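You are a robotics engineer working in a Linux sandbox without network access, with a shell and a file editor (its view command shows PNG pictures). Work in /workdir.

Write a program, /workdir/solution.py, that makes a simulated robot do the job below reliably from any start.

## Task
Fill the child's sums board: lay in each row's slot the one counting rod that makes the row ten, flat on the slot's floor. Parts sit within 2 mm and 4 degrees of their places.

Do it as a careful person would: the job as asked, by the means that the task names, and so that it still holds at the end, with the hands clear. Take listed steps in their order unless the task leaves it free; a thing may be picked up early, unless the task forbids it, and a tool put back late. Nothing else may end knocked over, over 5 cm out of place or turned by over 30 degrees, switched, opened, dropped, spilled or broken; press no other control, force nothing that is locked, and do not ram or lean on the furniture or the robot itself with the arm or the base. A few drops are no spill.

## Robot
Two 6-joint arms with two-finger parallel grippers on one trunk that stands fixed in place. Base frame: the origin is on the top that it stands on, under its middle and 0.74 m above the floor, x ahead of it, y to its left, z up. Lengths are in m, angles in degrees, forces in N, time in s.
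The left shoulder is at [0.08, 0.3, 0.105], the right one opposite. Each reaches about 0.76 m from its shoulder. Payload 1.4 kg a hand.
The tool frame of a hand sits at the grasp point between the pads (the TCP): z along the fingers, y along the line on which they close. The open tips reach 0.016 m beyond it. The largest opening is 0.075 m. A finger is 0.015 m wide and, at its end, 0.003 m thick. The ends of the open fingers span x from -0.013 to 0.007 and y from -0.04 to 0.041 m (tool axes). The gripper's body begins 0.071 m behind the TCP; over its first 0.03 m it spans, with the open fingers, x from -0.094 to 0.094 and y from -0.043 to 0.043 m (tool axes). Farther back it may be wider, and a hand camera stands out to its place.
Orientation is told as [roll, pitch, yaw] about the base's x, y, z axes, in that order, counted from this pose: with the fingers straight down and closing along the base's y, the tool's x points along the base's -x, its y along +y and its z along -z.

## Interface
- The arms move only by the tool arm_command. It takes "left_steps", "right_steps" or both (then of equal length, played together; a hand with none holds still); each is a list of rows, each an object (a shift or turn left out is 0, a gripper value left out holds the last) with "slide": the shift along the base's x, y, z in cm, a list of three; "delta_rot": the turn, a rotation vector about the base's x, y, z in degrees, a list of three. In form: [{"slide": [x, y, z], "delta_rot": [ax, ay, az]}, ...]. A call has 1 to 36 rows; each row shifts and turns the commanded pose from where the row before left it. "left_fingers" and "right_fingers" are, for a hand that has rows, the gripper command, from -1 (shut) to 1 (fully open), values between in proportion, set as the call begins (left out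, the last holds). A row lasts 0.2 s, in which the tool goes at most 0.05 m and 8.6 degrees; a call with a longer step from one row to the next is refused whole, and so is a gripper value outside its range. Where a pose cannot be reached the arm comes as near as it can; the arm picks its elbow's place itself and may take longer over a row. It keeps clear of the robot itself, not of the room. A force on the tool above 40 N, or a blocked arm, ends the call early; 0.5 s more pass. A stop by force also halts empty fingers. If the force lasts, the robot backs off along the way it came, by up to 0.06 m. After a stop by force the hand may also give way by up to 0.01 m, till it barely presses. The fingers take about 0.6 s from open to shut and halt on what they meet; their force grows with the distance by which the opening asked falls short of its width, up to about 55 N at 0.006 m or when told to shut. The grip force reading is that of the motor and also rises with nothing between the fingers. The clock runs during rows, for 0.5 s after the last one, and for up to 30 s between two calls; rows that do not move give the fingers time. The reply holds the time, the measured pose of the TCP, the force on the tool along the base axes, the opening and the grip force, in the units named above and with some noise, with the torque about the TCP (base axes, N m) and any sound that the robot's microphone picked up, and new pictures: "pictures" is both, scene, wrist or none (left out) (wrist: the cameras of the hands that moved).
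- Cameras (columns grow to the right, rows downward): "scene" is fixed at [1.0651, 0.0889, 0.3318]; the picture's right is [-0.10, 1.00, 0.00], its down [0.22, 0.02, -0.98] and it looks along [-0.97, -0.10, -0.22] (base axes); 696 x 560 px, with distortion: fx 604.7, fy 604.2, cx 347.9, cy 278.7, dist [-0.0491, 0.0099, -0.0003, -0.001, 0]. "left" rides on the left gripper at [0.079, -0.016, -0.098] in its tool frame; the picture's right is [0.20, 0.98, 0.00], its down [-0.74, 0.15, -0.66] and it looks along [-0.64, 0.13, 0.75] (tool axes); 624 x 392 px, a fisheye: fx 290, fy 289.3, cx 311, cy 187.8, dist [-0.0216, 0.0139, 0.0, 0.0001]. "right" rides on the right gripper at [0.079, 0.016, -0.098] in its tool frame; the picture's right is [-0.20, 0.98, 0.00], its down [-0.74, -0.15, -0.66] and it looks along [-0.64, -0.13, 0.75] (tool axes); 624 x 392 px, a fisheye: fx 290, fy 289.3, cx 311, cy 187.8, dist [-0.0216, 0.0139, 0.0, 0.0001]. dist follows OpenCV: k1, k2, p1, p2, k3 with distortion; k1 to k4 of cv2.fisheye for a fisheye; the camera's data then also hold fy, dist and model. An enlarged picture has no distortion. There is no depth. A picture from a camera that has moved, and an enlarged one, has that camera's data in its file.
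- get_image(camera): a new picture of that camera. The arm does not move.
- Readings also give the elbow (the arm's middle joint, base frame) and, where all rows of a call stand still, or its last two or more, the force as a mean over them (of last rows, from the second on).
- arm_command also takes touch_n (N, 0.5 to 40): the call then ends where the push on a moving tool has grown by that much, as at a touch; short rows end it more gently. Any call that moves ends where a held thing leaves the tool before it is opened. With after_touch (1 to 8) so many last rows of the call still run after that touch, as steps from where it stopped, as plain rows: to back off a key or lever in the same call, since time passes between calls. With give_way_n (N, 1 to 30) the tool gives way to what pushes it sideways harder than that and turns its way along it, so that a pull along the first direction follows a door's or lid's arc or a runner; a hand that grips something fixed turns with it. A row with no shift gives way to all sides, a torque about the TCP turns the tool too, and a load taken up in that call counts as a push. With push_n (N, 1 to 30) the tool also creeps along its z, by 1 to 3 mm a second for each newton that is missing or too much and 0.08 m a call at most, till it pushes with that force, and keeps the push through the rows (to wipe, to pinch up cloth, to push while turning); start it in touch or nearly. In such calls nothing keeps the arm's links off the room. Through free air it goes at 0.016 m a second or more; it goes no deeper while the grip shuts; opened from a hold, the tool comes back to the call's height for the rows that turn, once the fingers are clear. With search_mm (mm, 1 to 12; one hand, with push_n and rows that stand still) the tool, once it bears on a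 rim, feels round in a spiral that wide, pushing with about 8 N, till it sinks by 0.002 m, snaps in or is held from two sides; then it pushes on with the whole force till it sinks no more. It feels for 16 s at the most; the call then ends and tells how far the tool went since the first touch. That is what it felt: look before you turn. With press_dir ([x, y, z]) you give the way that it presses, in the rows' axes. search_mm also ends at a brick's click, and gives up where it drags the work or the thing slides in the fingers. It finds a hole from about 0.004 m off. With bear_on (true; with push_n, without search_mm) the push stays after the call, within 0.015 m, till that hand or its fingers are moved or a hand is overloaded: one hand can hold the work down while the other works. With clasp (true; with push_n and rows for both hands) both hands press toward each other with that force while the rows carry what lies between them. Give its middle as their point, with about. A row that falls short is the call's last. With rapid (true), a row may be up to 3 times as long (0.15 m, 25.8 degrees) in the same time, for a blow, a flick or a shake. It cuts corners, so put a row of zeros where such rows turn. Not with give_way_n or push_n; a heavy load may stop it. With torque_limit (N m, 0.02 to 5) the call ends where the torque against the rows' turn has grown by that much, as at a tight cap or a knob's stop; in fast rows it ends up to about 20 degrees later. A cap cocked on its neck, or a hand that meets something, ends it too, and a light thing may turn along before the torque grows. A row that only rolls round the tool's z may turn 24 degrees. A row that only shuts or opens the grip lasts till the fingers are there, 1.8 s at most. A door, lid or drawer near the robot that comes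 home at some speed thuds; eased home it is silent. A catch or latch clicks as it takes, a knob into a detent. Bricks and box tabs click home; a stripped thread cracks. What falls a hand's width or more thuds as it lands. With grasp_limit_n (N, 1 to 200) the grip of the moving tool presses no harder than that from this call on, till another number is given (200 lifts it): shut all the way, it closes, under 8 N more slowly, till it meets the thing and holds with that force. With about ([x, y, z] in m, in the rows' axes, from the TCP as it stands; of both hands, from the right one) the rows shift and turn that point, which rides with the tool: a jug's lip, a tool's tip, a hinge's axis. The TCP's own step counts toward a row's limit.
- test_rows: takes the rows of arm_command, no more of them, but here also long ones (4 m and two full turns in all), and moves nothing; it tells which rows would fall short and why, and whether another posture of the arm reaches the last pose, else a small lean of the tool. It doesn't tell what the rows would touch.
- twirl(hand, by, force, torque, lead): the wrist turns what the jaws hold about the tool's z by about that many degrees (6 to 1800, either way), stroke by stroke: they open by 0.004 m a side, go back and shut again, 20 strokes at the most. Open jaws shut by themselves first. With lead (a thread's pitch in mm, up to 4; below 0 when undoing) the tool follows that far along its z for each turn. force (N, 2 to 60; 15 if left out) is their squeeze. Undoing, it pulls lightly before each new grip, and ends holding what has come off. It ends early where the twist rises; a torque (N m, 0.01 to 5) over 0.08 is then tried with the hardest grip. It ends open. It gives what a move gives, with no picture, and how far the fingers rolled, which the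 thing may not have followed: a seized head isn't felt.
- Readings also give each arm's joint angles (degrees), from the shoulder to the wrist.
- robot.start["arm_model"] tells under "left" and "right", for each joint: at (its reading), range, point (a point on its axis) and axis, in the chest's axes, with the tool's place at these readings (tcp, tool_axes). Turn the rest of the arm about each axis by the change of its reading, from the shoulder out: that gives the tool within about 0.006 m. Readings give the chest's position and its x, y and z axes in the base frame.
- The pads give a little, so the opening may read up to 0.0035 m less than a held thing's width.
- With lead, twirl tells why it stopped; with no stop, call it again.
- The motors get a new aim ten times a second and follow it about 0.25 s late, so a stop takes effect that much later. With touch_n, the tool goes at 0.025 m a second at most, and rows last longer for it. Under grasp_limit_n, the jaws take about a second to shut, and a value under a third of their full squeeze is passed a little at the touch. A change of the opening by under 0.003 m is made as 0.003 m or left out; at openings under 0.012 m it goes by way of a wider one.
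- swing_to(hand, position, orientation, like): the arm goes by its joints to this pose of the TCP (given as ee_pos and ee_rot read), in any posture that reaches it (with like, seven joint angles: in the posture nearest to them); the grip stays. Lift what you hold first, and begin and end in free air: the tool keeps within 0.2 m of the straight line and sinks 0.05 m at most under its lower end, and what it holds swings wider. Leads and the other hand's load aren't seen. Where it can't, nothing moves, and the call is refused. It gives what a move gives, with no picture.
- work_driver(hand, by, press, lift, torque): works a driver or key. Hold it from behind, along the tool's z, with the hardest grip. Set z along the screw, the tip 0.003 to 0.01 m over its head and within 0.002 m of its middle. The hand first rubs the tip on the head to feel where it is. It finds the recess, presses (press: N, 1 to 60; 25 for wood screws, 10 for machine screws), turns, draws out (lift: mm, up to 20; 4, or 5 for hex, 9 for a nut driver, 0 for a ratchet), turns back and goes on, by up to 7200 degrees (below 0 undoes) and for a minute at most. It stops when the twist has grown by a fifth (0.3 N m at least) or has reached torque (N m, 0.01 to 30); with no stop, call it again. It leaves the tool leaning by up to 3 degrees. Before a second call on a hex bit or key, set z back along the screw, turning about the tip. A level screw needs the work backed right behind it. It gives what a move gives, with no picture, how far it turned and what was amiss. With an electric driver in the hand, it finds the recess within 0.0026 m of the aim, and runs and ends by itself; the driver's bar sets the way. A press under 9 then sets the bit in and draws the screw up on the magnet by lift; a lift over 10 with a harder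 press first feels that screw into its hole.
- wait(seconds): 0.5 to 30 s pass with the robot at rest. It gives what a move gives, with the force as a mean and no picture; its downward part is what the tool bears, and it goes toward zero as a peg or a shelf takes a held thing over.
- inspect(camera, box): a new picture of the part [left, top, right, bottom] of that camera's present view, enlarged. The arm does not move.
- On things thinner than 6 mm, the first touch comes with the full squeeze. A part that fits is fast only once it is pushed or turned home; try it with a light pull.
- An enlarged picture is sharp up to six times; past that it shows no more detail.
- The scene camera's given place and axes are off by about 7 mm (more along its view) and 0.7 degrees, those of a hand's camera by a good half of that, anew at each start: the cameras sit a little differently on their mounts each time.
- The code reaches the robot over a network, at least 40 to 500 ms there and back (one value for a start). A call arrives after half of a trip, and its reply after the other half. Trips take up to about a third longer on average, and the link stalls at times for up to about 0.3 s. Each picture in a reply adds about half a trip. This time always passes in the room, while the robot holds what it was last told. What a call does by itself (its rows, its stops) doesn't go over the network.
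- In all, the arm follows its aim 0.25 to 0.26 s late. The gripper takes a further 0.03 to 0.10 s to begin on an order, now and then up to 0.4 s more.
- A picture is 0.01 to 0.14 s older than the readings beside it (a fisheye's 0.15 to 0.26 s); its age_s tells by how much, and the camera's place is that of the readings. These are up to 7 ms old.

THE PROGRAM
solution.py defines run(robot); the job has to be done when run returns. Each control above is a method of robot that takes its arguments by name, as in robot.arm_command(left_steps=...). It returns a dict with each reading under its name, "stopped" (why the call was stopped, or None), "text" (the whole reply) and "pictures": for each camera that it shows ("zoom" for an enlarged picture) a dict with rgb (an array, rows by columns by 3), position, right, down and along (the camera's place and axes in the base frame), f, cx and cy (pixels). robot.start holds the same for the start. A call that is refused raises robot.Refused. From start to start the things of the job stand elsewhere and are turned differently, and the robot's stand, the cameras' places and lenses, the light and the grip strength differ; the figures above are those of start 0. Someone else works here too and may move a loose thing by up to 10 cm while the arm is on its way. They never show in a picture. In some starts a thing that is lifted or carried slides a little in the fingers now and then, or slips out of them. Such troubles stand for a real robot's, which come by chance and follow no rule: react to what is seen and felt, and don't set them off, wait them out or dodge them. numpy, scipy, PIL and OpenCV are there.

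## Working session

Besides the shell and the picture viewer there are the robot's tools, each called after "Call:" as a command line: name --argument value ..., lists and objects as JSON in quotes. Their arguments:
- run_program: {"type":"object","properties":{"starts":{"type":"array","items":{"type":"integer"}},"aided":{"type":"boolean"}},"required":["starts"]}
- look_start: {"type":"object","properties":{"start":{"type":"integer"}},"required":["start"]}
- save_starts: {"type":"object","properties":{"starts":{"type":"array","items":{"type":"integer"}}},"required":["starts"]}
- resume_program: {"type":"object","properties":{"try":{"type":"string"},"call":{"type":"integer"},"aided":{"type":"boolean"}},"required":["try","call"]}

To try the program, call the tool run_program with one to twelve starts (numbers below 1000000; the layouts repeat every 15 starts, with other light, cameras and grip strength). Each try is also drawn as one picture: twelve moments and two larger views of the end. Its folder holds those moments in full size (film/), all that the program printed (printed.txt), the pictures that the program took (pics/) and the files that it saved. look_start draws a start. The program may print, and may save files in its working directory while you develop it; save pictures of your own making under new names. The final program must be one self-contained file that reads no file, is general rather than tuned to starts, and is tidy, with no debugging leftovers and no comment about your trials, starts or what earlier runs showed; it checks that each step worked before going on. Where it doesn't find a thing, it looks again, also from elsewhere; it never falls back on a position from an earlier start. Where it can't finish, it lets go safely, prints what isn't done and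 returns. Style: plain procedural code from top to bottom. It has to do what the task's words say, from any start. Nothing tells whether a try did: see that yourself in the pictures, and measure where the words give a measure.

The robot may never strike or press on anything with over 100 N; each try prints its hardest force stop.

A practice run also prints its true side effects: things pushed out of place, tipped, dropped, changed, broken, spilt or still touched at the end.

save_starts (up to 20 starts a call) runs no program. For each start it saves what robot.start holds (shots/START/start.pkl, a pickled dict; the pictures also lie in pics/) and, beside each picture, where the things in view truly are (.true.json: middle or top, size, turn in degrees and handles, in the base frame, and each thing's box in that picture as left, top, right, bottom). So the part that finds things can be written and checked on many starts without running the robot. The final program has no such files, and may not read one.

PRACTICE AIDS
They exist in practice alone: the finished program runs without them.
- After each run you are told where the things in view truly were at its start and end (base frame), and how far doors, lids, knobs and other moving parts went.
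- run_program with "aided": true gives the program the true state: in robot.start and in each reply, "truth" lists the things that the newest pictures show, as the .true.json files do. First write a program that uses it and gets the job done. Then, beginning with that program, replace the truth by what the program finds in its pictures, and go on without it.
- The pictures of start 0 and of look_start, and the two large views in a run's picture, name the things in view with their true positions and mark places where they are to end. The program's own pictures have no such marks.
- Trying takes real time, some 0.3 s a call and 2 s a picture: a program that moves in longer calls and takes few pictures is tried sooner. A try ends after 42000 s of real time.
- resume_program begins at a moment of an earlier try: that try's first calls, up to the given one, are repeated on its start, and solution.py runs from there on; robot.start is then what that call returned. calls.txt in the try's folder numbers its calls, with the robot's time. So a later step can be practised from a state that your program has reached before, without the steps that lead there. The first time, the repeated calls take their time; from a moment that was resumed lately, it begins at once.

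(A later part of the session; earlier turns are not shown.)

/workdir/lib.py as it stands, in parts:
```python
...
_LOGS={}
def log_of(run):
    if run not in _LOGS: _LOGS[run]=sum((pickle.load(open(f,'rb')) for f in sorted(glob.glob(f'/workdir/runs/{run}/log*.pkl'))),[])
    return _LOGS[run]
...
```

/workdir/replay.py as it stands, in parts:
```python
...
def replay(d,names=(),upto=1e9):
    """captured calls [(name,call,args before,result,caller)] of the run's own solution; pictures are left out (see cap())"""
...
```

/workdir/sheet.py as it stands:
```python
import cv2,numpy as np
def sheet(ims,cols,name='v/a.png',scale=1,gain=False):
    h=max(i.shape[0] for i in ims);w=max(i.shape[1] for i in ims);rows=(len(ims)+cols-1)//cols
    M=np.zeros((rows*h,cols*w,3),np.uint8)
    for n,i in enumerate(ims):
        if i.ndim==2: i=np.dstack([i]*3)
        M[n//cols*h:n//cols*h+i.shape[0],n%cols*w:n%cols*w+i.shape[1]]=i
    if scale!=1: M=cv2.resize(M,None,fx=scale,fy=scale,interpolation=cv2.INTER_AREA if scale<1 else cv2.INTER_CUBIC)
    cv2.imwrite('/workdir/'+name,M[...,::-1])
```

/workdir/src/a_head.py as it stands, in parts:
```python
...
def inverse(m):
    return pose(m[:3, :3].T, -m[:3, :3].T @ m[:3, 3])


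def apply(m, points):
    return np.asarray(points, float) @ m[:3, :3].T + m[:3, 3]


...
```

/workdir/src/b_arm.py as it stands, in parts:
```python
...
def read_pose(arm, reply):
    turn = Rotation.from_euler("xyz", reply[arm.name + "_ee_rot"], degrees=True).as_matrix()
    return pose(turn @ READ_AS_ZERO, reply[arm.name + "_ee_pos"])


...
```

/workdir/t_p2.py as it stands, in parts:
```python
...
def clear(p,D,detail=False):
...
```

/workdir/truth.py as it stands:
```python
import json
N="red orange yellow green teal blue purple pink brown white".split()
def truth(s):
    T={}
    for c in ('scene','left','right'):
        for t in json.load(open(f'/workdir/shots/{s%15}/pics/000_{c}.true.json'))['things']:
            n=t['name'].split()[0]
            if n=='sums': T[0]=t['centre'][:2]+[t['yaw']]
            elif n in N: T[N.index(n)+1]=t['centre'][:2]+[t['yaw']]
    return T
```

```bash
cd /workdir && cat x_debug.py; cat ev.py tt.py wp.py; python ev.py '020_start45*'; python tt.py 020_start45:76,110:7
```

```text
# ---- development logging
import pickle as _pk, traceback as _tb, sys as _sys, time as _tm
_LOG, _TXT = [], []
def _note(*a):
    _TXT.append(' '.join(str(np.round(x, 1).tolist()) if isinstance(x, (np.ndarray, float)) else str(x) for x in a))
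def _mm(m): return six_numbers(m) * [1, 1, 1, 1e3, 1e3, 1e3]
def _pack(r):
    r = dict(r); r['pictures'] = {k: dict(p, rgb=cv2.imencode('.png', p['rgb'])[1]) for k, p in r.get('pictures', {}).items()}
    return r
def _n(): return '#%d' % (len(_LOG) - 1)
class _Spy:
    def __init__(s, robot): s._r = robot; s.start = robot.start; s.Refused = robot.Refused; _LOG.append(('start', {}, _pack(robot.start)))
    def __getattr__(s, n):
        def f(**k):
            try: r = getattr(s._r, n)(**k)
            except s.Refused as e:
                _note('  !! REFUSED', n, str(e)[:200]); _LOG.append((n, k, None)); raise
            _LOG.append((n, k, _pack(r)))
            if r.get('stopped') or 'short' in r['text']: _note('  ?? ' if n == 'test_rows' else '  !!', _n(), n, r.get('stopped'), [l[-130:] for l in r['text'].split('\n') if 'short' in l][:1])
            if r.get('sound') or r.get('sounds'): _note('  !! sound', _n(), r.get('sound') or r.get('sounds'))
            return r
        return f
def _watch(name, show):
    f = globals()[name]
    def g(*a, **k):
        r = f(*a, **k)
        fr = _sys._getframe(1)
        while fr.f_code.co_name == 'g': fr = fr.f_back
        try: show(r, dict(fr.f_locals, _fn=fr.f_code.co_name), *a, **k)
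        except Exception as e: _note('watch', name, repr(e))
        return r
    globals()[name] = g
_J, _F = [], [None]
_watch('make_job', lambda r, L, *a: _J.append(r))
_watch('forget_board', lambda r, L, *a: L['_fn'] == 'board_in' and _note('  !! forget_board', _n()))
_watch('find_board', lambda r, L, job: _note('board', _n(), len(r), None if job.board is None else job.state[34:] * [1e3, 1e3, 1]))
_watch('find_rods', lambda r, L, job, sizes, *a, **k: _note('find', _n(), sizes, 'missing', [s for s in sizes if s not in job.rods], 'fingers', [len(a.finger_fits) for a in job.arms]))
_watch('choose_grip', lambda c, L, job, size: _note('ROD', size, _n(), 't', round(_LOG[-1][2].get('t', 0)) if _LOG[-1][2] else '', c and (c.arm.name, round(float(c.cost), 1), 'turn', turn_of(c.turn).round().astype(int).tolist(), 'pitch', c.pitch, 'roll', c.roll, 'reach', round(c.reach * 1e3), 'open', round(float(c.opening) * 1e3), c.way and (c.way.turn, c.way.side))) or (c and not c.way and _note('  !! tip', turn_of(c.tipping)[:2].round(), _mm(inverse(job.board) @ c.spot)[3:5].round(), len(job.blank_faces.get(size, ())))))
_watch('take_rod', lambda r, L, job, size, c: _note(' took' if r else ' !! NOT TAKEN', size, _n(), r and (round(c.arm.opening * 1e3, 1), _mm(grip_pose(size, c.pitch, c.reach) @ c.held).round(1).tolist())))
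_watch('see_held_rod', lambda r, L, view, size, held: r is held or _note('  !! slid', _n(), _mm(inverse(held) @ r)))
_watch('board_in', lambda r, L, job, view, needed, *a: needed and r is None and _note('  !! NO BOARD', _n(), L['_fn']))
_watch('follow_rod', lambda r, L, job, view, size, *a: r or _note('  !! follow', _n(), size, 'moved' if size in job.rods else 'UNSEEN', L['_fn']))
_watch('others_moved', lambda r, L, *a: r and _note('  !! others moved', _n()))
_watch('reach_down', lambda r, L, *a: r or _note('  !! reach_down failed', _n()))
_watch('is_seated', lambda r, L, job, view, board, size: (not r or L['_fn'] != 'inspect_slots') and _note('  seated' if r else '  !! NOT SEATED', size, _n(), L['_fn']))
_watch('inspect_slots', lambda r, L, job, sizes: _note('inspected', _n(), 'not done', sorted(set(NAMES) - job.done)))
_watch('line_up', lambda r, L, *a: r is None and _note('  !! line_up failed', _n()))
_watch('put_in', lambda r, L, *a: r or _note('  !! put_in failed', _n()))
_watch('set_down', lambda r, L, job, size, c: _note('  !! set_down', size, _n(), size in job.rods))
def _true(rep, size, c):
    T = {t['name'].split()[0]: t for t in rep.get('truth', [])}
    if NAMES[size] not in T or 'sums' not in T or not rep['pictures']: return ()
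    t, b = T[NAMES[size]], T['sums']
    p = apply(inverse(slot_pose(flat_pose(*b['centre'][:2], b['yaw']), size) @ pose((0, 0, c.way.turn))), t['centre']) * (1e3, c.way.side * 1e3, 1e3)
    return 'TRUE', p.round().astype(int), round(t['foot_top_z'][0] * 1e3 - 16), round(t['foot_top_z'][1] * 1e3 - 34), t['tilt']
def _corner(L):
    c, size, arm = L['choice'], L['size'], L['choice'].arm
    m = inverse(tipped_pose(L['board'], size, c.way, (0, 0, 0), 0, 0)) @ true_tool(arm, arm.q) @ c.held
    side = c.way.side; k = rod_half(size) * (1, side, -1); f = k * (-1, 1, 1); t = turn_of(m)
    rep = _LOG[-1][2]
    return 'near', (apply(m, k) - k) * (1e3, side * 1e3, 1e3), 'far', ((apply(m, f) - f) * (1e3, side * 1e3, 1e3))[1:], 'rp', np.array([-side * t[0], t[1]]), *_true(rep, size, c)
_watch('glide', lambda r, L, arm, *a, **k: L['_fn'] == 'line_up' and _note('  glide', _n(), *_corner(L)))
_watch('bear', lambda r, L, *a, **k: _note('  bear', _n(), *_corner(L)))
_run = run
def run(robot):
    try: _run(_Spy(robot))
    except Exception: _note(_tb.format_exc()); print('CRASH', _tb.format_exc()[-600:])
    _note('END', _n(), 't', _LOG[-1][2] and _LOG[-1][2].get('t'), 'cpu', _tm.process_time())
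    if '_OFFLINE' not in globals():
        [_pk.dump(_LOG[i:i + 100], open('log%02d.pkl' % (i // 100), 'wb')) for i in range(0, len(_LOG), 100)]; open('notes.txt', 'w').write('\n'.join(_TXT) + '\n')
        print(sum('!!' in l for l in _TXT), 'events')
"""events of runs in short; with the true pose of each dropped rod"""
from lib import *
import re
for run in sys.argv[1:]:
  for d in sorted(glob.glob(f'runs/{run}')):
    run=d[5:];L=log_of(run);print('=====',run);out=[]
    def tr(k,n):
        for i in range(n,min(len(L),n+30)):
            r=L[i][2]
            if r and r['pictures']:
                T={t['name'].split()[0]:t for t in r.get('truth',[])}
                if NAMES[k] in T and 'sums' in T:
                    t,b=T[NAMES[k]],T['sums'];p=apply(inverse(flat_pose(*b['centre'][:2],b['yaw'])),t['centre'])*1e3
                    return f"[{p[0]:.0f},{p[1]:.0f},{p[2]:.0f} y{wrap(t['yaw']-b['yaw']):.0f} t{t['tilt']}]"
        return ''
    for l in open(d+'/notes.txt'):
        l=l.strip()
        if l.startswith('ROD'):
            m=re.match(r"ROD (\d+) (#\d+) t \S* ?(.*)",l);g=m[3]
            mm_=re.match(r"\('(\w)\w+', (\S+), 'turn', .*'pitch', (\S+), 'roll', (\S+), 'reach', (\S+), 'open', (\S+), (.*)\)",g)
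            out.append(f"\n{m[1]}{m[2]} "+(f"{mm_[1]} c{mm_[2]} p{mm_[3]} r{mm_[4]} x{mm_[5]}"+(' SHIFT' if mm_[7]=='None' else '') if mm_ else 'NO GRIP'))
        elif 'INJECTED' in l:
            m=re.search(r'(\d+) #(\d+)',l);out.append('DROP'+tr(int(m[1]),int(m[2])));last=int(m[1])
        elif 'left the tool' in l: out.append('SLIP'+re.search(r'#\d+',l)[0]+tr(int(out[[i for i,o in enumerate(out) if o[0]=='\n'][-1]].split('#')[0]),int(re.search(r'#(\d+)',l)[1])))
        elif 'inspect_slots' in l: out.append('ns'+l.split()[3]+l.split()[4])
        elif ('line_up failed' in l or 'set_down' in l and ('True' in l or 'moved' in l)) and any(o[:4] in('DROP','SLIP') for o in out[-1:]): pass
        elif '!!' in l or l.startswith(('find','END','Trace','board')): out.append(l.replace('!! ','')[:90]+';')
        elif l.startswith('seated'): out.append('OK')
        elif l.startswith('glide'): out.append('g')
        elif l.startswith('??'): out.append('?')
    t=' '.join(out);t=re.sub(r'ns\d+#\d+ ','',t);t=re.sub(r'\.0\b','',t);t=re.sub(r'follow #\d+ \d+ moved set_down; set_down \d+ #\d+ True;','sd',t);t=re.sub(r'; NOT TAKEN \d+ #\d+ False;','',t).split('\n')
    print('\n'.join(x for x in t if not re.fullmatch(r'\S+ \w c\S+ p\S+ r\S+ x\S+( g){0,4} OK ?',x)))
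    lib_logs=__import__('lib')._LOGS;lib_logs.clear()
from lib import *
for x in sys.argv[1:]:
    run,cs,k=x.split(':');a,b=map(int,cs.split(','));L=log_of(run);print('==',x)
    for i in range(a,b+1):
        n,kw,r=L[i]
        if r is None or 't' not in r: continue
        hand='left' if 'left_steps' in kw or kw.get('hand')=='left' or kw.get('camera')=='left' else 'right'
        T={t['name'].split()[0]:t for t in r.get('truth',[])};t=T.get(NAMES[int(k)])
        print(i,n[:5],hand[0],len(kw.get(hand+'_steps',[])),'t',r['t'],'tcp',np.round(np.array(r[hand+'_ee_pos'])*1e3).astype(int),'op',round(r[hand+'_opening']*1e3,1),'gf',r[hand+'_grasp_force'],r.get('sound',''),'PIC' if r['pictures'] else '',t and r['pictures'] and (np.round(np.array(t['centre'])*1e3).astype(int),t['yaw'],t['tilt'],t['foot_top_z']) or '')
from lib import *
L=log_of(sys.argv[1])
ims=[]
for n in sys.argv[2].split(','):
    for k,p in L[int(n)][2]['pictures'].items():
        if k=='scene': continue
        im=cv2.imdecode(p['rgb'],1).copy();cv2.putText(im,'#'+n+k[0],(5,20),0,.6,(255,255,0),2);ims.append(im)
sheet(ims,int(sys.argv[3]) if len(sys.argv)>3 else 3,scale=float(sys.argv[4]) if len(sys.argv)>4 else 1)
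===== 020_start45
board #8 6 [262.5, 27.5, 89.7]; find #13 [1, 2, 3, 4, 5, 6, 7, 8, 9, 10] missing [] fingers [5, 5]; 
8#46 l c0.2 p0 r0 x55 SLIP#51[241,-158,9 y10 t0] 
7#71 r c0.4 p0 r0 x55 g NOT SEATED 7 #84 lay_rod; 
7#92 l c5.6 p0 r0 x55 follow #93 7 moved take_rod 
7#94 l c10 p0 r-8 x55 follow #95 7 moved take_rod 
7#98 r c9.5 p0 r0 x55 follow #99 7 moved take_rod 
7#101 l c9.9 p0 r-8 x55 follow #102 7 moved take_rod 
4#147 r c0.1 p0 r0 x36 g g NOT SEATED 4 #160 lay_rod; 
4#170 l c5.4 p0 r0 x36 follow #171 4 moved take_rod 
1#217 r c0.8 p-8 r0 x9 g g g OK END #235 t 887.6 cpu 108.8;
== 020_start45:76,110:7
76 arm_c r 3 t 266.2 tcp [ 201 -209   24] op 16.9 gf 55.5   
77 arm_c r 7 t 268.7 tcp [ 206 -210   68] op 16.9 gf 54.6  PIC (array([ 202, -192,   53]), 85.0, 1, [0.043, 0.063])
78 arm_c r 14 t 273.0 tcp [314  31  78] op 16.9 gf 54.6  PIC (array([311,  49,  61]), 88.0, 16, [0.046, 0.077])
79 arm_c r 9 t 276.5 tcp [314  29  49] op 16.9 gf 55.2  PIC (array([310,  46,  33]), 88.0, 15, [0.018, 0.047])
80 arm_c r 36 t 285.4 tcp [312  23  37] op 16.9 gf 54.5   
81 arm_c r 7 t 287.7 tcp [315  23  38] op 16.9 gf 54.6   
82 arm_c r 3 t 289.3 tcp [318  24  38] op 25.8 gf 0.0   
83 arm_c r 4 t 291.0 tcp [325  22  70] op 25.8 gf 0.0   
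84 arm_c r 5 t 292.9 tcp [330  16  97] op 31.9 gf 0.0  PIC (array([309,  40,  20]), 88.0, 13, [0.009, 0.031])
85 arm_c r 28 t 300.0 tcp [ 292 -300  415] op 31.9 gf 0.1   
86 arm_c l 23 t 305.6 tcp [305  32  91] op 74.9 gf 0.1  PIC (array([309,  40,  20]), 88.0, 13, [0.009, 0.031])
87 arm_c l 22 t 311.4 tcp [288 304 418] op 74.9 gf 0.1   
88 arm_c r 26 t 317.6 tcp [310  35  88] op 75.0 gf 0.1  PIC (array([309,  40,  20]), 88.0, 13, [0.009, 0.031])
89 arm_c r 25 t 324.0 tcp [ 293 -305  414] op 75.0 gf 0.1   
90 arm_c l 23 t 329.6 tcp [305  32  91] op 74.9 gf 0.1  PIC (array([309,  40,  20]), 88.0, 13, [0.009, 0.031])
91 arm_c l 3 t 334.6 tcp [304  32  90] op 32.1 gf 0.0   
93 arm_c l 19 t 339.9 tcp [305  44  81] op 26.2 gf 0.2  PIC (array([309,  40,  20]), 88.0, 13, [0.009, 0.031])
95 arm_c l 4 t 346.7 tcp [309  46  85] op 26.2 gf 0.0  PIC (array([309,  40,  20]), 88.0, 13, [0.009, 0.031])
96 arm_c l 29 t 358.6 tcp [290 302 415] op 26.2 gf 0.2   
97 arm_c r 3 t 360.6 tcp [ 290 -305  416] op 32.5 gf 0.1   
99 arm_c r 29 t 367.8 tcp [315  21  78] op 26.4 gf 0.0  PIC (array([309,  40,  20]), 88.0, 13, [0.009, 0.031])
100 arm_c r 29 t 379.6 tcp [ 292 -302  415] op 26.4 gf 0.1   
102 arm_c l 31 t 387.3 tcp [307  44  81] op 26.2 gf 0.1  PIC (array([309,  40,  20]), 88.0, 13, [0.009, 0.031])
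103 arm_c l 29 t 399.7 tcp [287 303 417] op 26.2 gf 0.1   
105 arm_c r 30 t 407.2 tcp [317   5  78] op 26.4 gf 0.0  PIC (array([309,  40,  20]), 88.0, 13, [0.009, 0.031])
106 arm_c r 5 t 411.7 tcp [314   8  56] op 26.4 gf 0.1  PIC (array([309,  40,  20]), 88.0, 13, [0.009, 0.031])
107 arm_c r 8 t 414.6 tcp [314  12  37] op 26.4 gf 0.1  PIC (array([307,  40,  18]), 88.0, 0, [0.009, 0.027])
108 arm_c r 3 t 416.5 tcp [312  12  37] op 16.9 gf 54.9   
109 arm_c r 7 t 418.8 tcp [316  12  81] op 16.9 gf 54.9  PIC (array([310,  43,  63]), 88.0, 3, [0.051, 0.075])
110 arm_c r 5 t 421.3 tcp [313  14  76] op 16.9 gf 55.0  PIC (array([311,  45,  59]), 88.0, 15, [0.044, 0.074])
```

```bash
cd /workdir && sed -n 1,200p runs/020_start45/notes.txt | cut -c1-220 | awk 'NR>=20 && NR<=120'
```

```text
  !! set_down 8 #56 True
ROD 8 #57 t 0 ('left', 0.2, 'turn', [0, 0, 0], 'pitch', 0, 'roll', 0, 'reach', 55, 'open', 32, (0, 1))
 took 8 #62 (16.9, [0.0, -0.1, 0.0, 0.8, 0.0, -0.1])
  glide #64 near [-4.8, -5.2, 3.8] far [-4.1, 12.6] rp [14.8, 3.5] TRUE [-2, -2, 18] 4 17 15
  bear #66 near [-0.1, -0.2, -9.4] far [-0.4, -8.9] rp [-0.2, 0.2]
  seated 8 #69 lay_rod
ROD 7 #71 t 0 ('right', 0.4, 'turn', [0, 0, 180], 'pitch', 0, 'roll', 0, 'reach', 55, 'open', 32, (180, -1))
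 took 7 #77 (16.9, [0.0, 0.2, 0.0, -0.0, 0.0, 1.5])
  glide #79 near [-5.7, -6.1, 2.8] far [-5.1, 9.6] rp [14.9, 3.1] TRUE [-6, -2, 15] 2 13 15
  bear #81 near [-0.1, 0.6, -6.9] far [0.8, -6.7] rp [-1.1, 0.1]
  !! NOT SEATED 7 #84 lay_rod
  !! NOT SEATED 7 #86 inspect_slots
  !! NOT SEATED 7 #88 inspect_slots
  !! NOT SEATED 7 #90 inspect_slots
inspected #90 not done [1, 2, 3, 4, 5, 6, 7]
ROD 7 #92 t 0 ('left', 5.6, 'turn', [0, 0, 0], 'pitch', 0, 'roll', 0, 'reach', 55, 'open', 26, (0, 1))
  !! follow #93 7 moved take_rod
 !! NOT TAKEN 7 #93 False
ROD 7 #94 t 0 ('left', 10.0, 'turn', [0, 0, 0], 'pitch', 0, 'roll', -8, 'reach', 55, 'open', 26, (0, 1))
  !! follow #95 7 moved take_rod
 !! NOT TAKEN 7 #95 False
ROD 7 #98 t 0 ('right', 9.5, 'turn', [0, 0, 180], 'pitch', 0, 'roll', 0, 'reach', 55, 'open', 26, (180, -1))
  !! follow #99 7 moved take_rod
 !! NOT TAKEN 7 #99 False
ROD 7 #101 t 0 ('left', 9.9, 'turn', [0, 0, 0], 'pitch', 0, 'roll', -8, 'reach', 55, 'open', 26, (0, 1))
  !! follow #102 7 moved take_rod
 !! NOT TAKEN 7 #102 False
ROD 7 #104 t 0 ('right', 8.5, 'turn', [0, 0, 180], 'pitch', 0, 'roll', 0, 'reach', 40, 'open', 26, (180, -1))
 took 7 #109 (16.9, [0.0, 0.7, 0.0, 1.3, 0.0, 0.4])
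  glide #111 near [-5.4, -7.1, 3.0] far [-6.7, 10.4] rp [15.3, 3.4] TRUE [-4, -4, 15] 3 13 15
  bear #113 near [-0.3, 0.0, -9.4] far [0.3, -9.1] rp [-0.9, 0.1]
  seated 7 #116 lay_rod
ROD 6 #118 t 0 ('left', -0.0, 'turn', [0, 0, 0], 'pitch', 0, 'roll', 0, 'reach', 54, 'open', 32, (0, -1))
 took 6 #123 (16.9, [0.0, 0.1, 0.0, 0.4, 0.0, 0.4])
  glide #125 near [-6.4, -6.9, 3.9] far [-6.4, 11.4] rp [15.2, 4.0] TRUE [-5, -5, 16] 3 16 15
  bear #127 near [0.2, -0.5, -7.6] far [-1.1, -7.0] rp [-0.4, 0.3]
  seated 6 #130 lay_rod
ROD 5 #132 t 0 ('right', 4.1, 'turn', [0, 0, 180], 'pitch', 0, 'roll', 0, 'reach', 45, 'open', 32, (180, -1))
 took 5 #138 (16.9, [0.0, -0.6, 0.0, 1.0, 0.0, 1.3])
  glide #140 near [-5.6, -8.0, 8.5] far [-6.2, 15.1] rp [15.2, 4.3] TRUE [-4, -4, 20] 8 19 16
  glide #141 near [-5.2, -5.6, 4.6] far [-5.2, 11.4] rp [15.1, 4.4] TRUE [-4, -3, 17] 4 15 16
  bear #143 near [-0.9, -1.2, -7.3] far [-1.0, -6.3] rp [-1.1, 0.7]
  seated 5 #146 lay_rod
ROD 4 #147 t 0 ('right', 0.1, 'turn', [0, 0, 180], 'pitch', 0, 'roll', 0, 'reach', 36, 'open', 32, (180, -1))
 took 4 #152 (16.9, [0.0, 0.2, 0.0, -3.1, 0.0, 0.9])
  glide #154 near [-4.0, -6.6, 5.3] far [-6.1, 11.4] rp [15.2, 4.9] TRUE [-2, -2, 19] 7 17 16
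  glide #155 near [-3.7, -5.7, 3.6] far [-4.8, 9.3] rp [14.8, 4.6] TRUE [-3, -2, 18] 6 16 15
  bear #157 near [-1.8, -1.1, -7.3] far [-1.0, -6.0] rp [-1.3, 1.0]
  !! NOT SEATED 4 #160 lay_rod
  !! NOT SEATED 4 #162 inspect_slots
  !! NOT SEATED 4 #164 inspect_slots
  !! NOT SEATED 4 #166 inspect_slots
inspected #166 not done [1, 2, 3, 4]
ROD 4 #170 t 0 ('left', 5.4, 'turn', [0, 0, 0], 'pitch', 0, 'roll', 0, 'reach', 36, 'open', 26, (0, -1))
  !! follow #171 4 moved take_rod
 !! NOT TAKEN 4 #171 False
ROD 4 #172 t 0 ('left', 10.6, 'turn', [0, 0, 0], 'pitch', 0, 'roll', -16, 'reach', 36, 'open', 26, (0, -1))
 took 4 #177 (16.9, [0.0, -0.1, 0.0, 0.1, 0.0, -2.4])
  glide #179 near [-5.3, -6.0, 5.5] far [-4.7, 11.9] rp [14.9, 5.2] TRUE [-3, -4, 16] 3 14 15
  bear #181 near [0.0, -0.5, -6.5] far [-0.8, -6.5] rp [-0.2, 0.0]
  seated 4 #184 lay_rod
ROD 3 #187 t 0 ('right', 5.0, 'turn', [0, 0, 180], 'pitch', -8, 'roll', 0, 'reach', 27, 'open', 32, (180, 1))
 took 3 #194 (16.9, [0.0, -0.3, 0.0, 2.0, 0.0, -2.1])
  glide #196 near [-5.3, -6.0, 6.7] far [-5.3, 12.3] rp [15.3, 6.0] TRUE [-2, -2, 18] 7 16 16
  bear #198 near [-0.5, -0.5, -8.9] far [-0.8, -9.0] rp [0.0, -0.1]
  seated 3 #201 lay_rod
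ROD 2 #203 t 0 ('left', -0.0, 'turn', [0, 0, 0], 'pitch', 0, 'roll', 0, 'reach', 18, 'open', 32, (0, -1))
 took 2 #208 (16.9, [0.0, 0.1, 0.0, -0.7, 0.0, 1.3])
  glide #210 near [-7.0, -6.7, 6.2] far [-6.1, 11.2] rp [14.9, 8.2] TRUE [-4, -3, 19] 7 16 17
  bear #212 near [-0.1, -0.4, -7.1] far [-0.5, -6.9] rp [-0.2, 0.2]
  seated 2 #215 lay_rod
ROD 1 #217 t 0 ('right', 0.8, 'turn', [0, 0, 90], 'pitch', -8, 'roll', 0, 'reach', 9, 'open', 32, (180, 1))
 took 1 #222 (16.9, [0.0, -0.1, 0.0, 1.1, 0.0, 1.5])
  glide #224 near [-3.6, -6.4, 4.7] far [-5.8, 8.8] rp [15.4, 13.4] TRUE [0, -3, 15] 5 12 20
  glide #225 near [-2.7, -6.3, 2.9] far [-5.7, 6.9] rp [15.3, 13.2] TRUE [0, -2, 15] 4 12 20
  glide #226 near [-4.0, -6.5, 4.4] far [-5.9, 8.6] rp [15.1, 13.6] TRUE [-1, -3, 17] 6 13 20
  bear #228 near [-0.0, 0.0, -6.3] far [0.0, -6.1] rp [0.2, 0.5]
  seated 1 #231 lay_rod
inspected #234 not done []
END #235 t 887.6 cpu 108.8
```

```bash
cd /workdir && cat cl.py replay.py lib.py | head -150; python cl.py 020_start45:78,85; python cl.py 020_start45:154,161
```

```text
"""calls a..b of a run with joint angles"""
from lib import *
for arg in sys.argv[1:]:
    run,r=arg.split(':');a,b=map(int,r.split(','));L=log_of(run);print('==',run)
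    for i in range(a,b+1):
        n,k,r=L[i]
        if r is None: print(i,n,'REFUSED');continue
        hands=[h for h in('left','right') if h+'_steps' in k or k.get('hand')==h]
        for h in hands:
            print(i,n[:5],h[0],len(k.get(h+'_steps',[])),np.round(r.get(h+'_joint angles',[0]*7)).astype(int)[JOINTS],np.round(np.array(r.get(h+'_ee_pos',[0]))*1e3),r.get(h+'_force'),r.get(h+'_opening'),r.get('stopped') or '',[l[:400] for l in r['text'].split('\n') if 'short' in l] or '')
import pickle,glob,cv2,numpy as np,copy,sys
def unpack(r):
    r=dict(r);r['pictures']={k:dict(p,rgb=cv2.imdecode(p['rgb'],1)) for k,p in r['pictures'].items()};return r
class Stop(BaseException): pass
class Fake:
    class Refused(Exception): pass
    def __init__(s,L,upto): s.L=L;s.i=0;s.start=unpack(L[0][2]);s.upto=upto
    def __getattr__(s,n):
        def f(**k):
            s.i+=1
            if s.i>=len(s.L) or s.i>s.upto: raise Stop
            if s.L[s.i][0]!=n: print('DIVERGED',s.i,n,s.L[s.i][0]);raise Stop
            if s.L[s.i][2] is None: raise s.Refused('x')
            return unpack(s.L[s.i][2])
        return f
def replay(d,names=(),upto=1e9):
    """captured calls [(name,call,args before,result,caller)] of the run's own solution; pictures are left out (see cap())"""
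    d=sorted(glob.glob(f'/workdir/runs/{d}'))[-1];G={'_OFFLINE':1};exec(open(d+'/solution.py').read(),G);C=[]
    L=sum((pickle.load(open(f,'rb')) for f in sorted(glob.glob(d+'/log*.pkl'))),[])
    mv=G['make_view']
    def make_view(p,arm=None):
        v=mv(p,arm);v.call=len(G['_LOG'])-1;v.hand=arm and arm.name;return v
    G['make_view']=make_view
    def snap(x):
        R=G['Record']
        if isinstance(x,R): return R(**{k:(None if k in('robot','open_view','rgb','clear','lens') else snap(v)) for k,v in vars(x).items()})
        if isinstance(x,(list,tuple)): return type(x)(snap(v) for v in x)
        if isinstance(x,dict): return {k:snap(v) for k,v in x.items()}
        return copy.copy(x) if isinstance(x,(np.ndarray,set)) else x
    def wrapf(n):
        f=G[n]
        def g(*a,**k):
            b=snap(a);fr=sys._getframe(1)
            while fr.f_code.co_name=='g': fr=fr.f_back
            r=f(*a,**k);C.append((n,len(G['_LOG'])-1,b,snap(r),fr.f_code.co_name));return r
        G[n]=g
    for n in names: wrapf(n)
    try: G['run'](Fake(L,upto))
    except Stop: pass
    return G,C,L
ALL='see_loose_rod,see_held_rod,board_in,is_seated,calibrate,follow_rod'
if __name__=='__main__':
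    for r in sys.argv[1:]:
        G,C,L=replay(r,ALL.split(','));pickle.dump(C,open(f'/workdir/caps/{r}.pkl','wb'));print(r,len(C))
import glob,pickle,time,sys
from truth import truth
from sheet import sheet
exec(''.join(open(f).read() for f in sorted(glob.glob('/workdir/src/*.py'))))
np.set_printoptions(precision=2,suppress=True,linewidth=200)
def start_of(s):
    return Record(start=pickle.load(open(f'/workdir/shots/{s}/start.pkl','rb')))
def outline(im,view,M,half,col=(255,0,255),k=1):
    import itertools
    C=np.array(list(itertools.product((-1,1),repeat=3)))
    for i in range(8):
        for j in range(i):
            if abs(C[i]-C[j]).sum()==2:
                P=np.linspace(C[i],C[j],12)*half
                cv2.polylines(im,[np.round(((project(view.lens,apply(inverse(view.camera)@M,P))+.5)*k-.5)*8).astype(np.int32)],False,col,1,cv2.LINE_AA,3)
def u8(v): return np.clip(v.rgb*110/np.median(v.rgb[v.clear]),0,255).astype(np.uint8)
_LOGS={}
def log_of(run):
    if run not in _LOGS: _LOGS[run]=sum((pickle.load(open(f,'rb')) for f in sorted(glob.glob(f'/workdir/runs/{run}/log*.pkl'))),[])
    return _LOGS[run]
def revive(run,v):
    """a captured view with its picture, made by the present make_view"""
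    p=log_of(run)[v.call][2]['pictures'][v.hand];p=dict(p,rgb=cv2.imdecode(p['rgb'],1))
    w=make_view(p,v.arm);w.camera=v.camera.copy();w.q=v.q;w.call=v.call;w.hand=v.hand;return w
def caps(run,name,calls=None):
    for n,c,a,r,by in pickle.load(open(f'/workdir/caps/{run}.pkl','rb')):
        if n==name and (calls is None or c in calls):
            job=next((x for x in a if hasattr(x,'arms')),None)
            if job:
                for i,arm in enumerate(job.arms): arm.errors=job.state[17*i:17*i+17]
                for x in a:
                    if hasattr(x,'hand'): x.live=job.arms[x.hand=='right']
            yield c,a,r,by
def mm(m): return (six_numbers(m)*[1,1,1,1e3,1e3,1e3]).round(1)
== 020_start45
78 arm_c r 14 [ 60  33  74  64 102 -30] [314.  31.  78.] [0.1, -1.3, -1.2] 0.0169  
79 arm_c r 9 [ 60  34  79  59 102 -30] [314.  29.  49.] [-0.5, 0.2, 1.3] 0.0169  
80 arm_c r 36 [ 55  45  63  75  89 -34] [312.  23.  37.] [-0.2, -0.7, 8.5] 0.0169  
81 arm_c r 7 [ 55  45  62  75  89 -34] [315.  23.  38.] [-1.2, 1.8, 0.0] 0.0169  
82 arm_c r 3 [ 55  45  62  75  90 -34] [318.  24.  38.] [-0.1, 0.3, 1.0] 0.0258  
83 arm_c r 4 [ 54  45  55  82  90 -35] [325.  22.  70.] [-0.2, -1.3, -1.6] 0.0258  
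84 arm_c r 5 [ 53  38  60  78  91 -35] [330.  16.  97.] [4.3, 5.6, 2.0] 0.0319  
85 arm_c r 28 [  0 -16  55  85  90   0] [ 292. -300.  415.] [-0.1, 1.2, -2.0] 0.0319  
== 020_start45
154 arm_c r 10 [ 73  31  82  60 103 -17] [226.  60.  55.] [0.2, 0.5, 0.4] 0.0169  
155 arm_c r 4 [ 73  31  81  60 103 -18] [225.  61.  54.] [-1.0, -2.6, -0.5] 0.0169  
156 arm_c r 36 [ 68  40  71  71  90 -22] [224.  58.  39.] [-0.2, -2.4, 5.5] 0.0169  
157 arm_c r 9 [ 66  41  69  72  88 -22] [229.  58.  40.] [1.0, 4.7, 0.4] 0.0169  
158 arm_c r 3 [ 66  40  69  72  89 -22] [232.  58.  40.] [1.5, 2.9, 1.6] 0.0258  
159 arm_c r 4 [ 66  40  64  78  89 -24] [237.  53.  70.] [-1.8, -3.5, -2.5] 0.0258  
160 arm_c r 5 [ 65  36  63  80  90 -25] [244.  48.  99.] [1.3, 1.2, -1.1] 0.0319  
161 arm_c r 28 [ -1 -16  57  84  90   0] [ 292. -305.  413.] [0.8, 0.9, -2.0] 0.0319  
```

```bash
cd /workdir && cat > t_lg.py <<'E'
import sys,numpy as np
from replay import replay
np.set_printoptions(precision=2,suppress=True,linewidth=200)
run,r=sys.argv[1].split(':');a,b=map(int,r.split(','))
G,C,L=replay(run,['play'],b+1)
J=G['JOINTS']
prev=None
for n,c,args,res,by in C:
    if not a<=c<=b: continue
    arm,path=args[:2]
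    print(c,by,arm.name,'q0',arm.q,'goal',path[-1],'read',np.array(L[c][2][arm.name+'_joint angles'])[J])
    print('    lag',arm.lag[0],arm.lag[1],'push0',arm.push,'err',arm.errors[:11])
E
OMP_NUM_THREADS=1 python t_lg.py 020_start45:72,85
```

```text
72 swing right q0 [ -0.37 -15.49  54.81  84.9   89.69   0.2 ] goal [ 42.98 -12.92 128.86  66.5   90.28 -41.58] read [ 42.6 -11.  128.5  65.5  91.1 -42.9]
    lag [-0.64 -1.08 -0.79 -0.57 -0.6  -0.65] [0.64 0.68 0.54 0.62 0.6  0.65] push0 [-1.   -1.   -1.    1.   -0.87  1.  ] err [ 1.15  0.68  0.11 -2.4  -1.26  0.39  1.2  -0.63  6.67 -0.06 -1.3 ]
73 glide right q0 [ 42.4  -11.11 128.44  65.66  90.98 -42.79] goal [ 43.58 -11.26 133.    60.81  90.34 -41.15] read [ 43.1 -10.2 132.9  60.1  90.6 -42.1]
    lag [-0.64 -1.08 -0.79 -0.57 -0.6  -0.65] [0.64 0.68 0.54 0.62 0.6  0.65] push0 [ 1.  1.  1. -1.  1. -1.] err [ 1.15  0.68  0.11 -2.4  -1.26  0.39  1.2  -0.63  6.67 -0.06 -1.3 ]
74 glide right q0 [ 42.87 -10.32 132.76  60.2   90.72 -42.2 ] goal [ 43.52  -9.27 136.7   55.14  90.35 -41.24] read [ 43.6  -8.  136.6  54.6  90.7 -41.8]
    lag [-0.64 -1.08 -0.79 -0.41 -0.6  -0.65] [0.8  0.68 0.64 0.62 0.6  0.81] push0 [ 1.   -0.28  1.   -1.   -1.    1.  ] err [ 1.15  0.68  0.11 -2.4  -1.26  0.39  1.2  -0.63  6.67 -0.06 -1.3 ]
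75 glide right q0 [ 43.37  -8.11 136.5   54.72  90.72 -41.9 ] goal [ 43.58  -9.31 136.73  55.18  90.38 -41.05] read [ 43.4  -8.8 136.8  54.7  90.6 -41.7]
    lag [-0.64 -1.08 -0.79 -0.25 -0.6  -0.65] [0.8  0.52 0.72 0.62 0.6  0.97] push0 [ 1.  1.  1. -1. -1.  1.] err [ 1.15  0.68  0.11 -2.4  -1.26  0.39  1.2  -0.63  6.67 -0.06 -1.3 ]
76 set_fingers right q0 [ 43.37  -8.71 136.7   54.72  90.7  -41.8 ] goal [ 43.58  -9.31 136.73  55.18  90.38 -41.05] read [ 43.4  -8.8 136.8  54.9  90.6 -41.6]
    lag [-0.64 -1.24 -0.79 -0.25 -0.6  -0.65] [0.8  0.52 0.72 0.62 0.6  1.13] push0 [ 1. -1.  1.  1. -1.  1.] err [ 1.15  0.68  0.11 -2.4  -1.26  0.39  1.2  -0.63  6.67 -0.06 -1.3 ]
77 glide right q0 [ 43.37  -8.71 136.7   54.8   90.7  -41.7 ] goal [ 43.17 -12.25 128.74  66.31  90.71 -41.9 ] read [ 42.3 -12.2 128.9  65.4  90.7 -42.9]
    lag [-0.64 -1.24 -0.79 -0.25 -0.6  -0.65] [0.8  0.52 0.72 0.62 0.6  1.13] push0 [ 1. -1.  1.  1. -1.  1.] err [ 1.15  0.68  0.11 -2.4  -1.26  0.39  1.2  -0.63  6.67 -0.06 -1.3 ]
78 swing right q0 [ 42.53 -12.11 129.    65.31  90.7  -42.8 ] goal [ 60.04  32.33  74.85  64.27 101.55 -29.67] read [ 60.2  33.   73.8  64.3 101.9 -29.7]
    lag [-0.64 -1.29 -0.89 -0.25 -0.6  -0.65] [0.8  0.52 0.72 0.78 0.6  1.13] push0 [-0.7  -1.   -1.    1.   -0.96 -0.7 ] err [ 1.15  0.68  0.11 -2.4  -1.26  0.39  1.2  -0.63  6.67 -0.06 -1.3 ]
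79 glide right q0 [ 59.93  32.87  73.9   64.42 101.82 -29.8 ] goal [ 59.86  33.21  78.98  59.14 101.6  -29.76] read [ 60.   34.   78.6  59.4 101.8 -29.6]
    lag [-0.64 -1.29 -0.89 -0.25 -0.6  -0.65] [0.8  0.52 0.72 0.78 0.6  1.13] push0 [ 1.  1. -1. -1.  1.  1.] err [ 1.22  0.69  0.1  -2.44 -1.29  0.42  1.18 -0.59  6.76 -0.12 -1.3 ]
81 bear right q0 [ 59.93  33.91  78.51  59.5  101.82 -29.7 ] goal [ 55.37  44.27  64.44  73.25  90.33 -33.44] read [ 54.8  44.8  62.4  75.1  89.3 -34. ]
    lag [-0.64 -1.29 -0.89 -0.39 -0.6  -0.65] [0.8  0.52 0.88 0.78 0.6  1.13] push0 [ 0.41  1.    1.   -1.   -0.89  1.  ] err [ 1.26  0.72  0.13 -2.45 -1.3   0.44  1.17 -0.87  6.78 -0.16 -1.3 ]
82 set_fingers right q0 [ 55.06  44.7   62.54  75.22  89.38 -33.89] goal [ 55.37  44.27  64.44  73.25  90.33 -33.44] read [ 54.7  44.8  62.4  74.7  89.7 -34.1]
    lag [-0.64 -1.29 -0.89 -0.39 -0.6  -0.65] [0.8  0.52 0.88 0.78 0.6  1.13] push0 [-1. -1. -1. -1.  1. -1.] err [ 1.26  0.72  0.13 -2.45 -1.3   0.44  1.17 -0.87  6.78 -0.16 -1.3 ]
83 glide right q0 [ 54.92  44.72  62.52  74.81  89.6  -34.  ] goal [ 54.81  44.64  55.86  81.56  89.6  -34.11] read [ 54.   45.1  54.6  81.8  90.1 -35.1]
    lag [-0.64 -1.29 -0.89 -0.39 -0.6  -0.65] [0.8  0.52 0.88 0.78 0.6  1.13] push0 [-1. -1. -1. -1.  1. -1.] err [ 1.26  0.72  0.13 -2.45 -1.3   0.44  1.17 -0.87  6.78 -0.16 -1.3 ]
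84 glide right q0 [ 54.23  44.97  54.74  81.77  90.   -34.99] goal [ 54.26  37.33  60.46  77.65  90.29 -34.86] read [ 53.3  37.8  60.2  77.8  90.7 -35.4]
    lag [-0.64 -1.29 -0.73 -0.39 -0.6  -0.65] [0.8  0.52 0.88 0.7  0.6  1.13] push0 [-1.   -0.26 -1.    1.    1.   -1.  ] err [ 1.26  0.72  0.13 -2.45 -1.3   0.44  1.17 -0.87  6.78 -0.16 -1.3 ]
85 swing right q0 [ 53.55  37.9   60.11  77.91  90.59 -35.3 ] goal [  0. -15.  55.  85.  90.   0.] read [ -0.3 -15.7  55.3  84.7  89.9   0.5]
    lag [-0.64 -1.45 -0.73 -0.5  -0.6  -0.65] [0.8  0.52 1.02 0.7  0.6  1.13] push0 [-0.74 -1.    1.   -1.    1.    0.13] err [ 1.26  0.73  0.19 -2.46 -1.3   0.43  1.21 -1.1   6.67 -0.16 -1.31]
```

```bash
cd /workdir && cat > t_lg2.py <<'E'
"""sideways drift of the fingertips on letting go"""
from lib import *
import re,lib
allv=[]
for run in sys.argv[1:]:
  for d in sorted(glob.glob(f'runs/{run}')):
    L=log_of(d[5:]);out=[]
    for l in open(d+'/notes.txt'):
        m=re.search(r'(?:seated|SEATED) (\d+) #(\d+) lay_rod',l)
        if not m: continue
        n=int(m[2]);h='left' if 'left_steps' in L[n][1] else 'right'
        k=n
        while L[k][2][h+'_opening']>0.02: k-=1
        P=[read_pose(Record(name=h),L[i][2]) for i in range(k,n+1)]
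        ys=[apply(inverse(P[0])@p,(0,0,.016))*1e3-(0,0,16) for p in P[1:]]
        out.append(f"{m[1]}{h[0]}:{ys[0][1]:.0f},{ys[1][1]:.0f}"+('!' if 'NOT' in l else ''));allv.append((ys[0][1],ys[1][1],ys[0][2]))
    print(d[5:],' '.join(out));lib._LOGS.clear()
allv=np.array(allv);print('rms',np.sqrt((allv**2).mean(0)),'max',np.abs(allv).max(0),'>4',(np.abs(allv[:,1])>4).mean(),'>6',(np.abs(allv[:,1])>6).mean())
E
OMP_NUM_THREADS=1 python t_lg2.py '020*'
```

```text
020_start42 10r:-2,2 9l:0,1 8l:3,2 7r:1,2 6l:-0,-0 5l:-0,2 4r:1,2 3l:-1,1 2l:0,-1 1r:2,3
020_start43 10l:4,2 9l:-3,-2! 8l:-1,-2 7l:0,-0 6l:1,-0 5l:0,-1 4l:0,1 3l:0,1 2l:-1,-2 1l:-1,-1
020_start44 10r:-1,0 9l:2,3 8l:1,2 7r:-0,-1 6l:2,3 5l:3,5 4r:0,-2 3l:-0,-1 2l:-1,-2 1r:0,-1
020_start45 10r:-2,1 9l:3,1 8l:1,2 7r:-3,-9! 7r:-3,-7 6l:-0,0 5r:-3,-7 4r:-3,-7! 4l:-0,-0 3r:-1,-9 2l:0,1 1r:2,-8
020_start46 10l:1,2 9l:-1,-1! 8l:-2,-2 7l:-1,-2 6l:1,2 5l:-0,-0 4l:1,1 3l:-1,-2 2l:0,0 1l:-1,-1
020_start47 10l:3,2 9l:-2,-2! 8l:-0,1 7l:-0,-0 6l:-4,-6 5l:1,2 4l:-0,-0 3l:-0,-0 2l:-0,0 1l:-1,-0
020_start48 10l:0,-1 9l:-0,1! 8l:-0,3 7l:0,-1 6l:0,0 5l:-1,2 4l:-1,-3 3l:-1,-0 2l:-1,-0 1l:0,1
020_start49 10l:4,1 9l:-1,0! 8l:-4,-2 7l:1,-0 6l:1,1 5l:1,-2 4l:-1,1 3l:-1,1 2l:1,1 1l:-2,-1
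020_start50 10l:0,4 9l:1,-0 8l:0,2 7r:-3,-3 6l:1,0 5l:1,4 4r:-2,-4 3l:-1,1 2l:-0,0 1r:0,-1
020_start51 10r:-3,-0 9l:3,4 8l:2,2 7r:-1,-2 6l:-1,-2 5r:-0,-2 4r:0,1 3l:0,-0 2l:-2,-1 1r:1,2
rms [1.57 2.6  0.29] max [3.87 9.08 1.45] >4 0.08823529411764706 >6 0.058823529411764705
```

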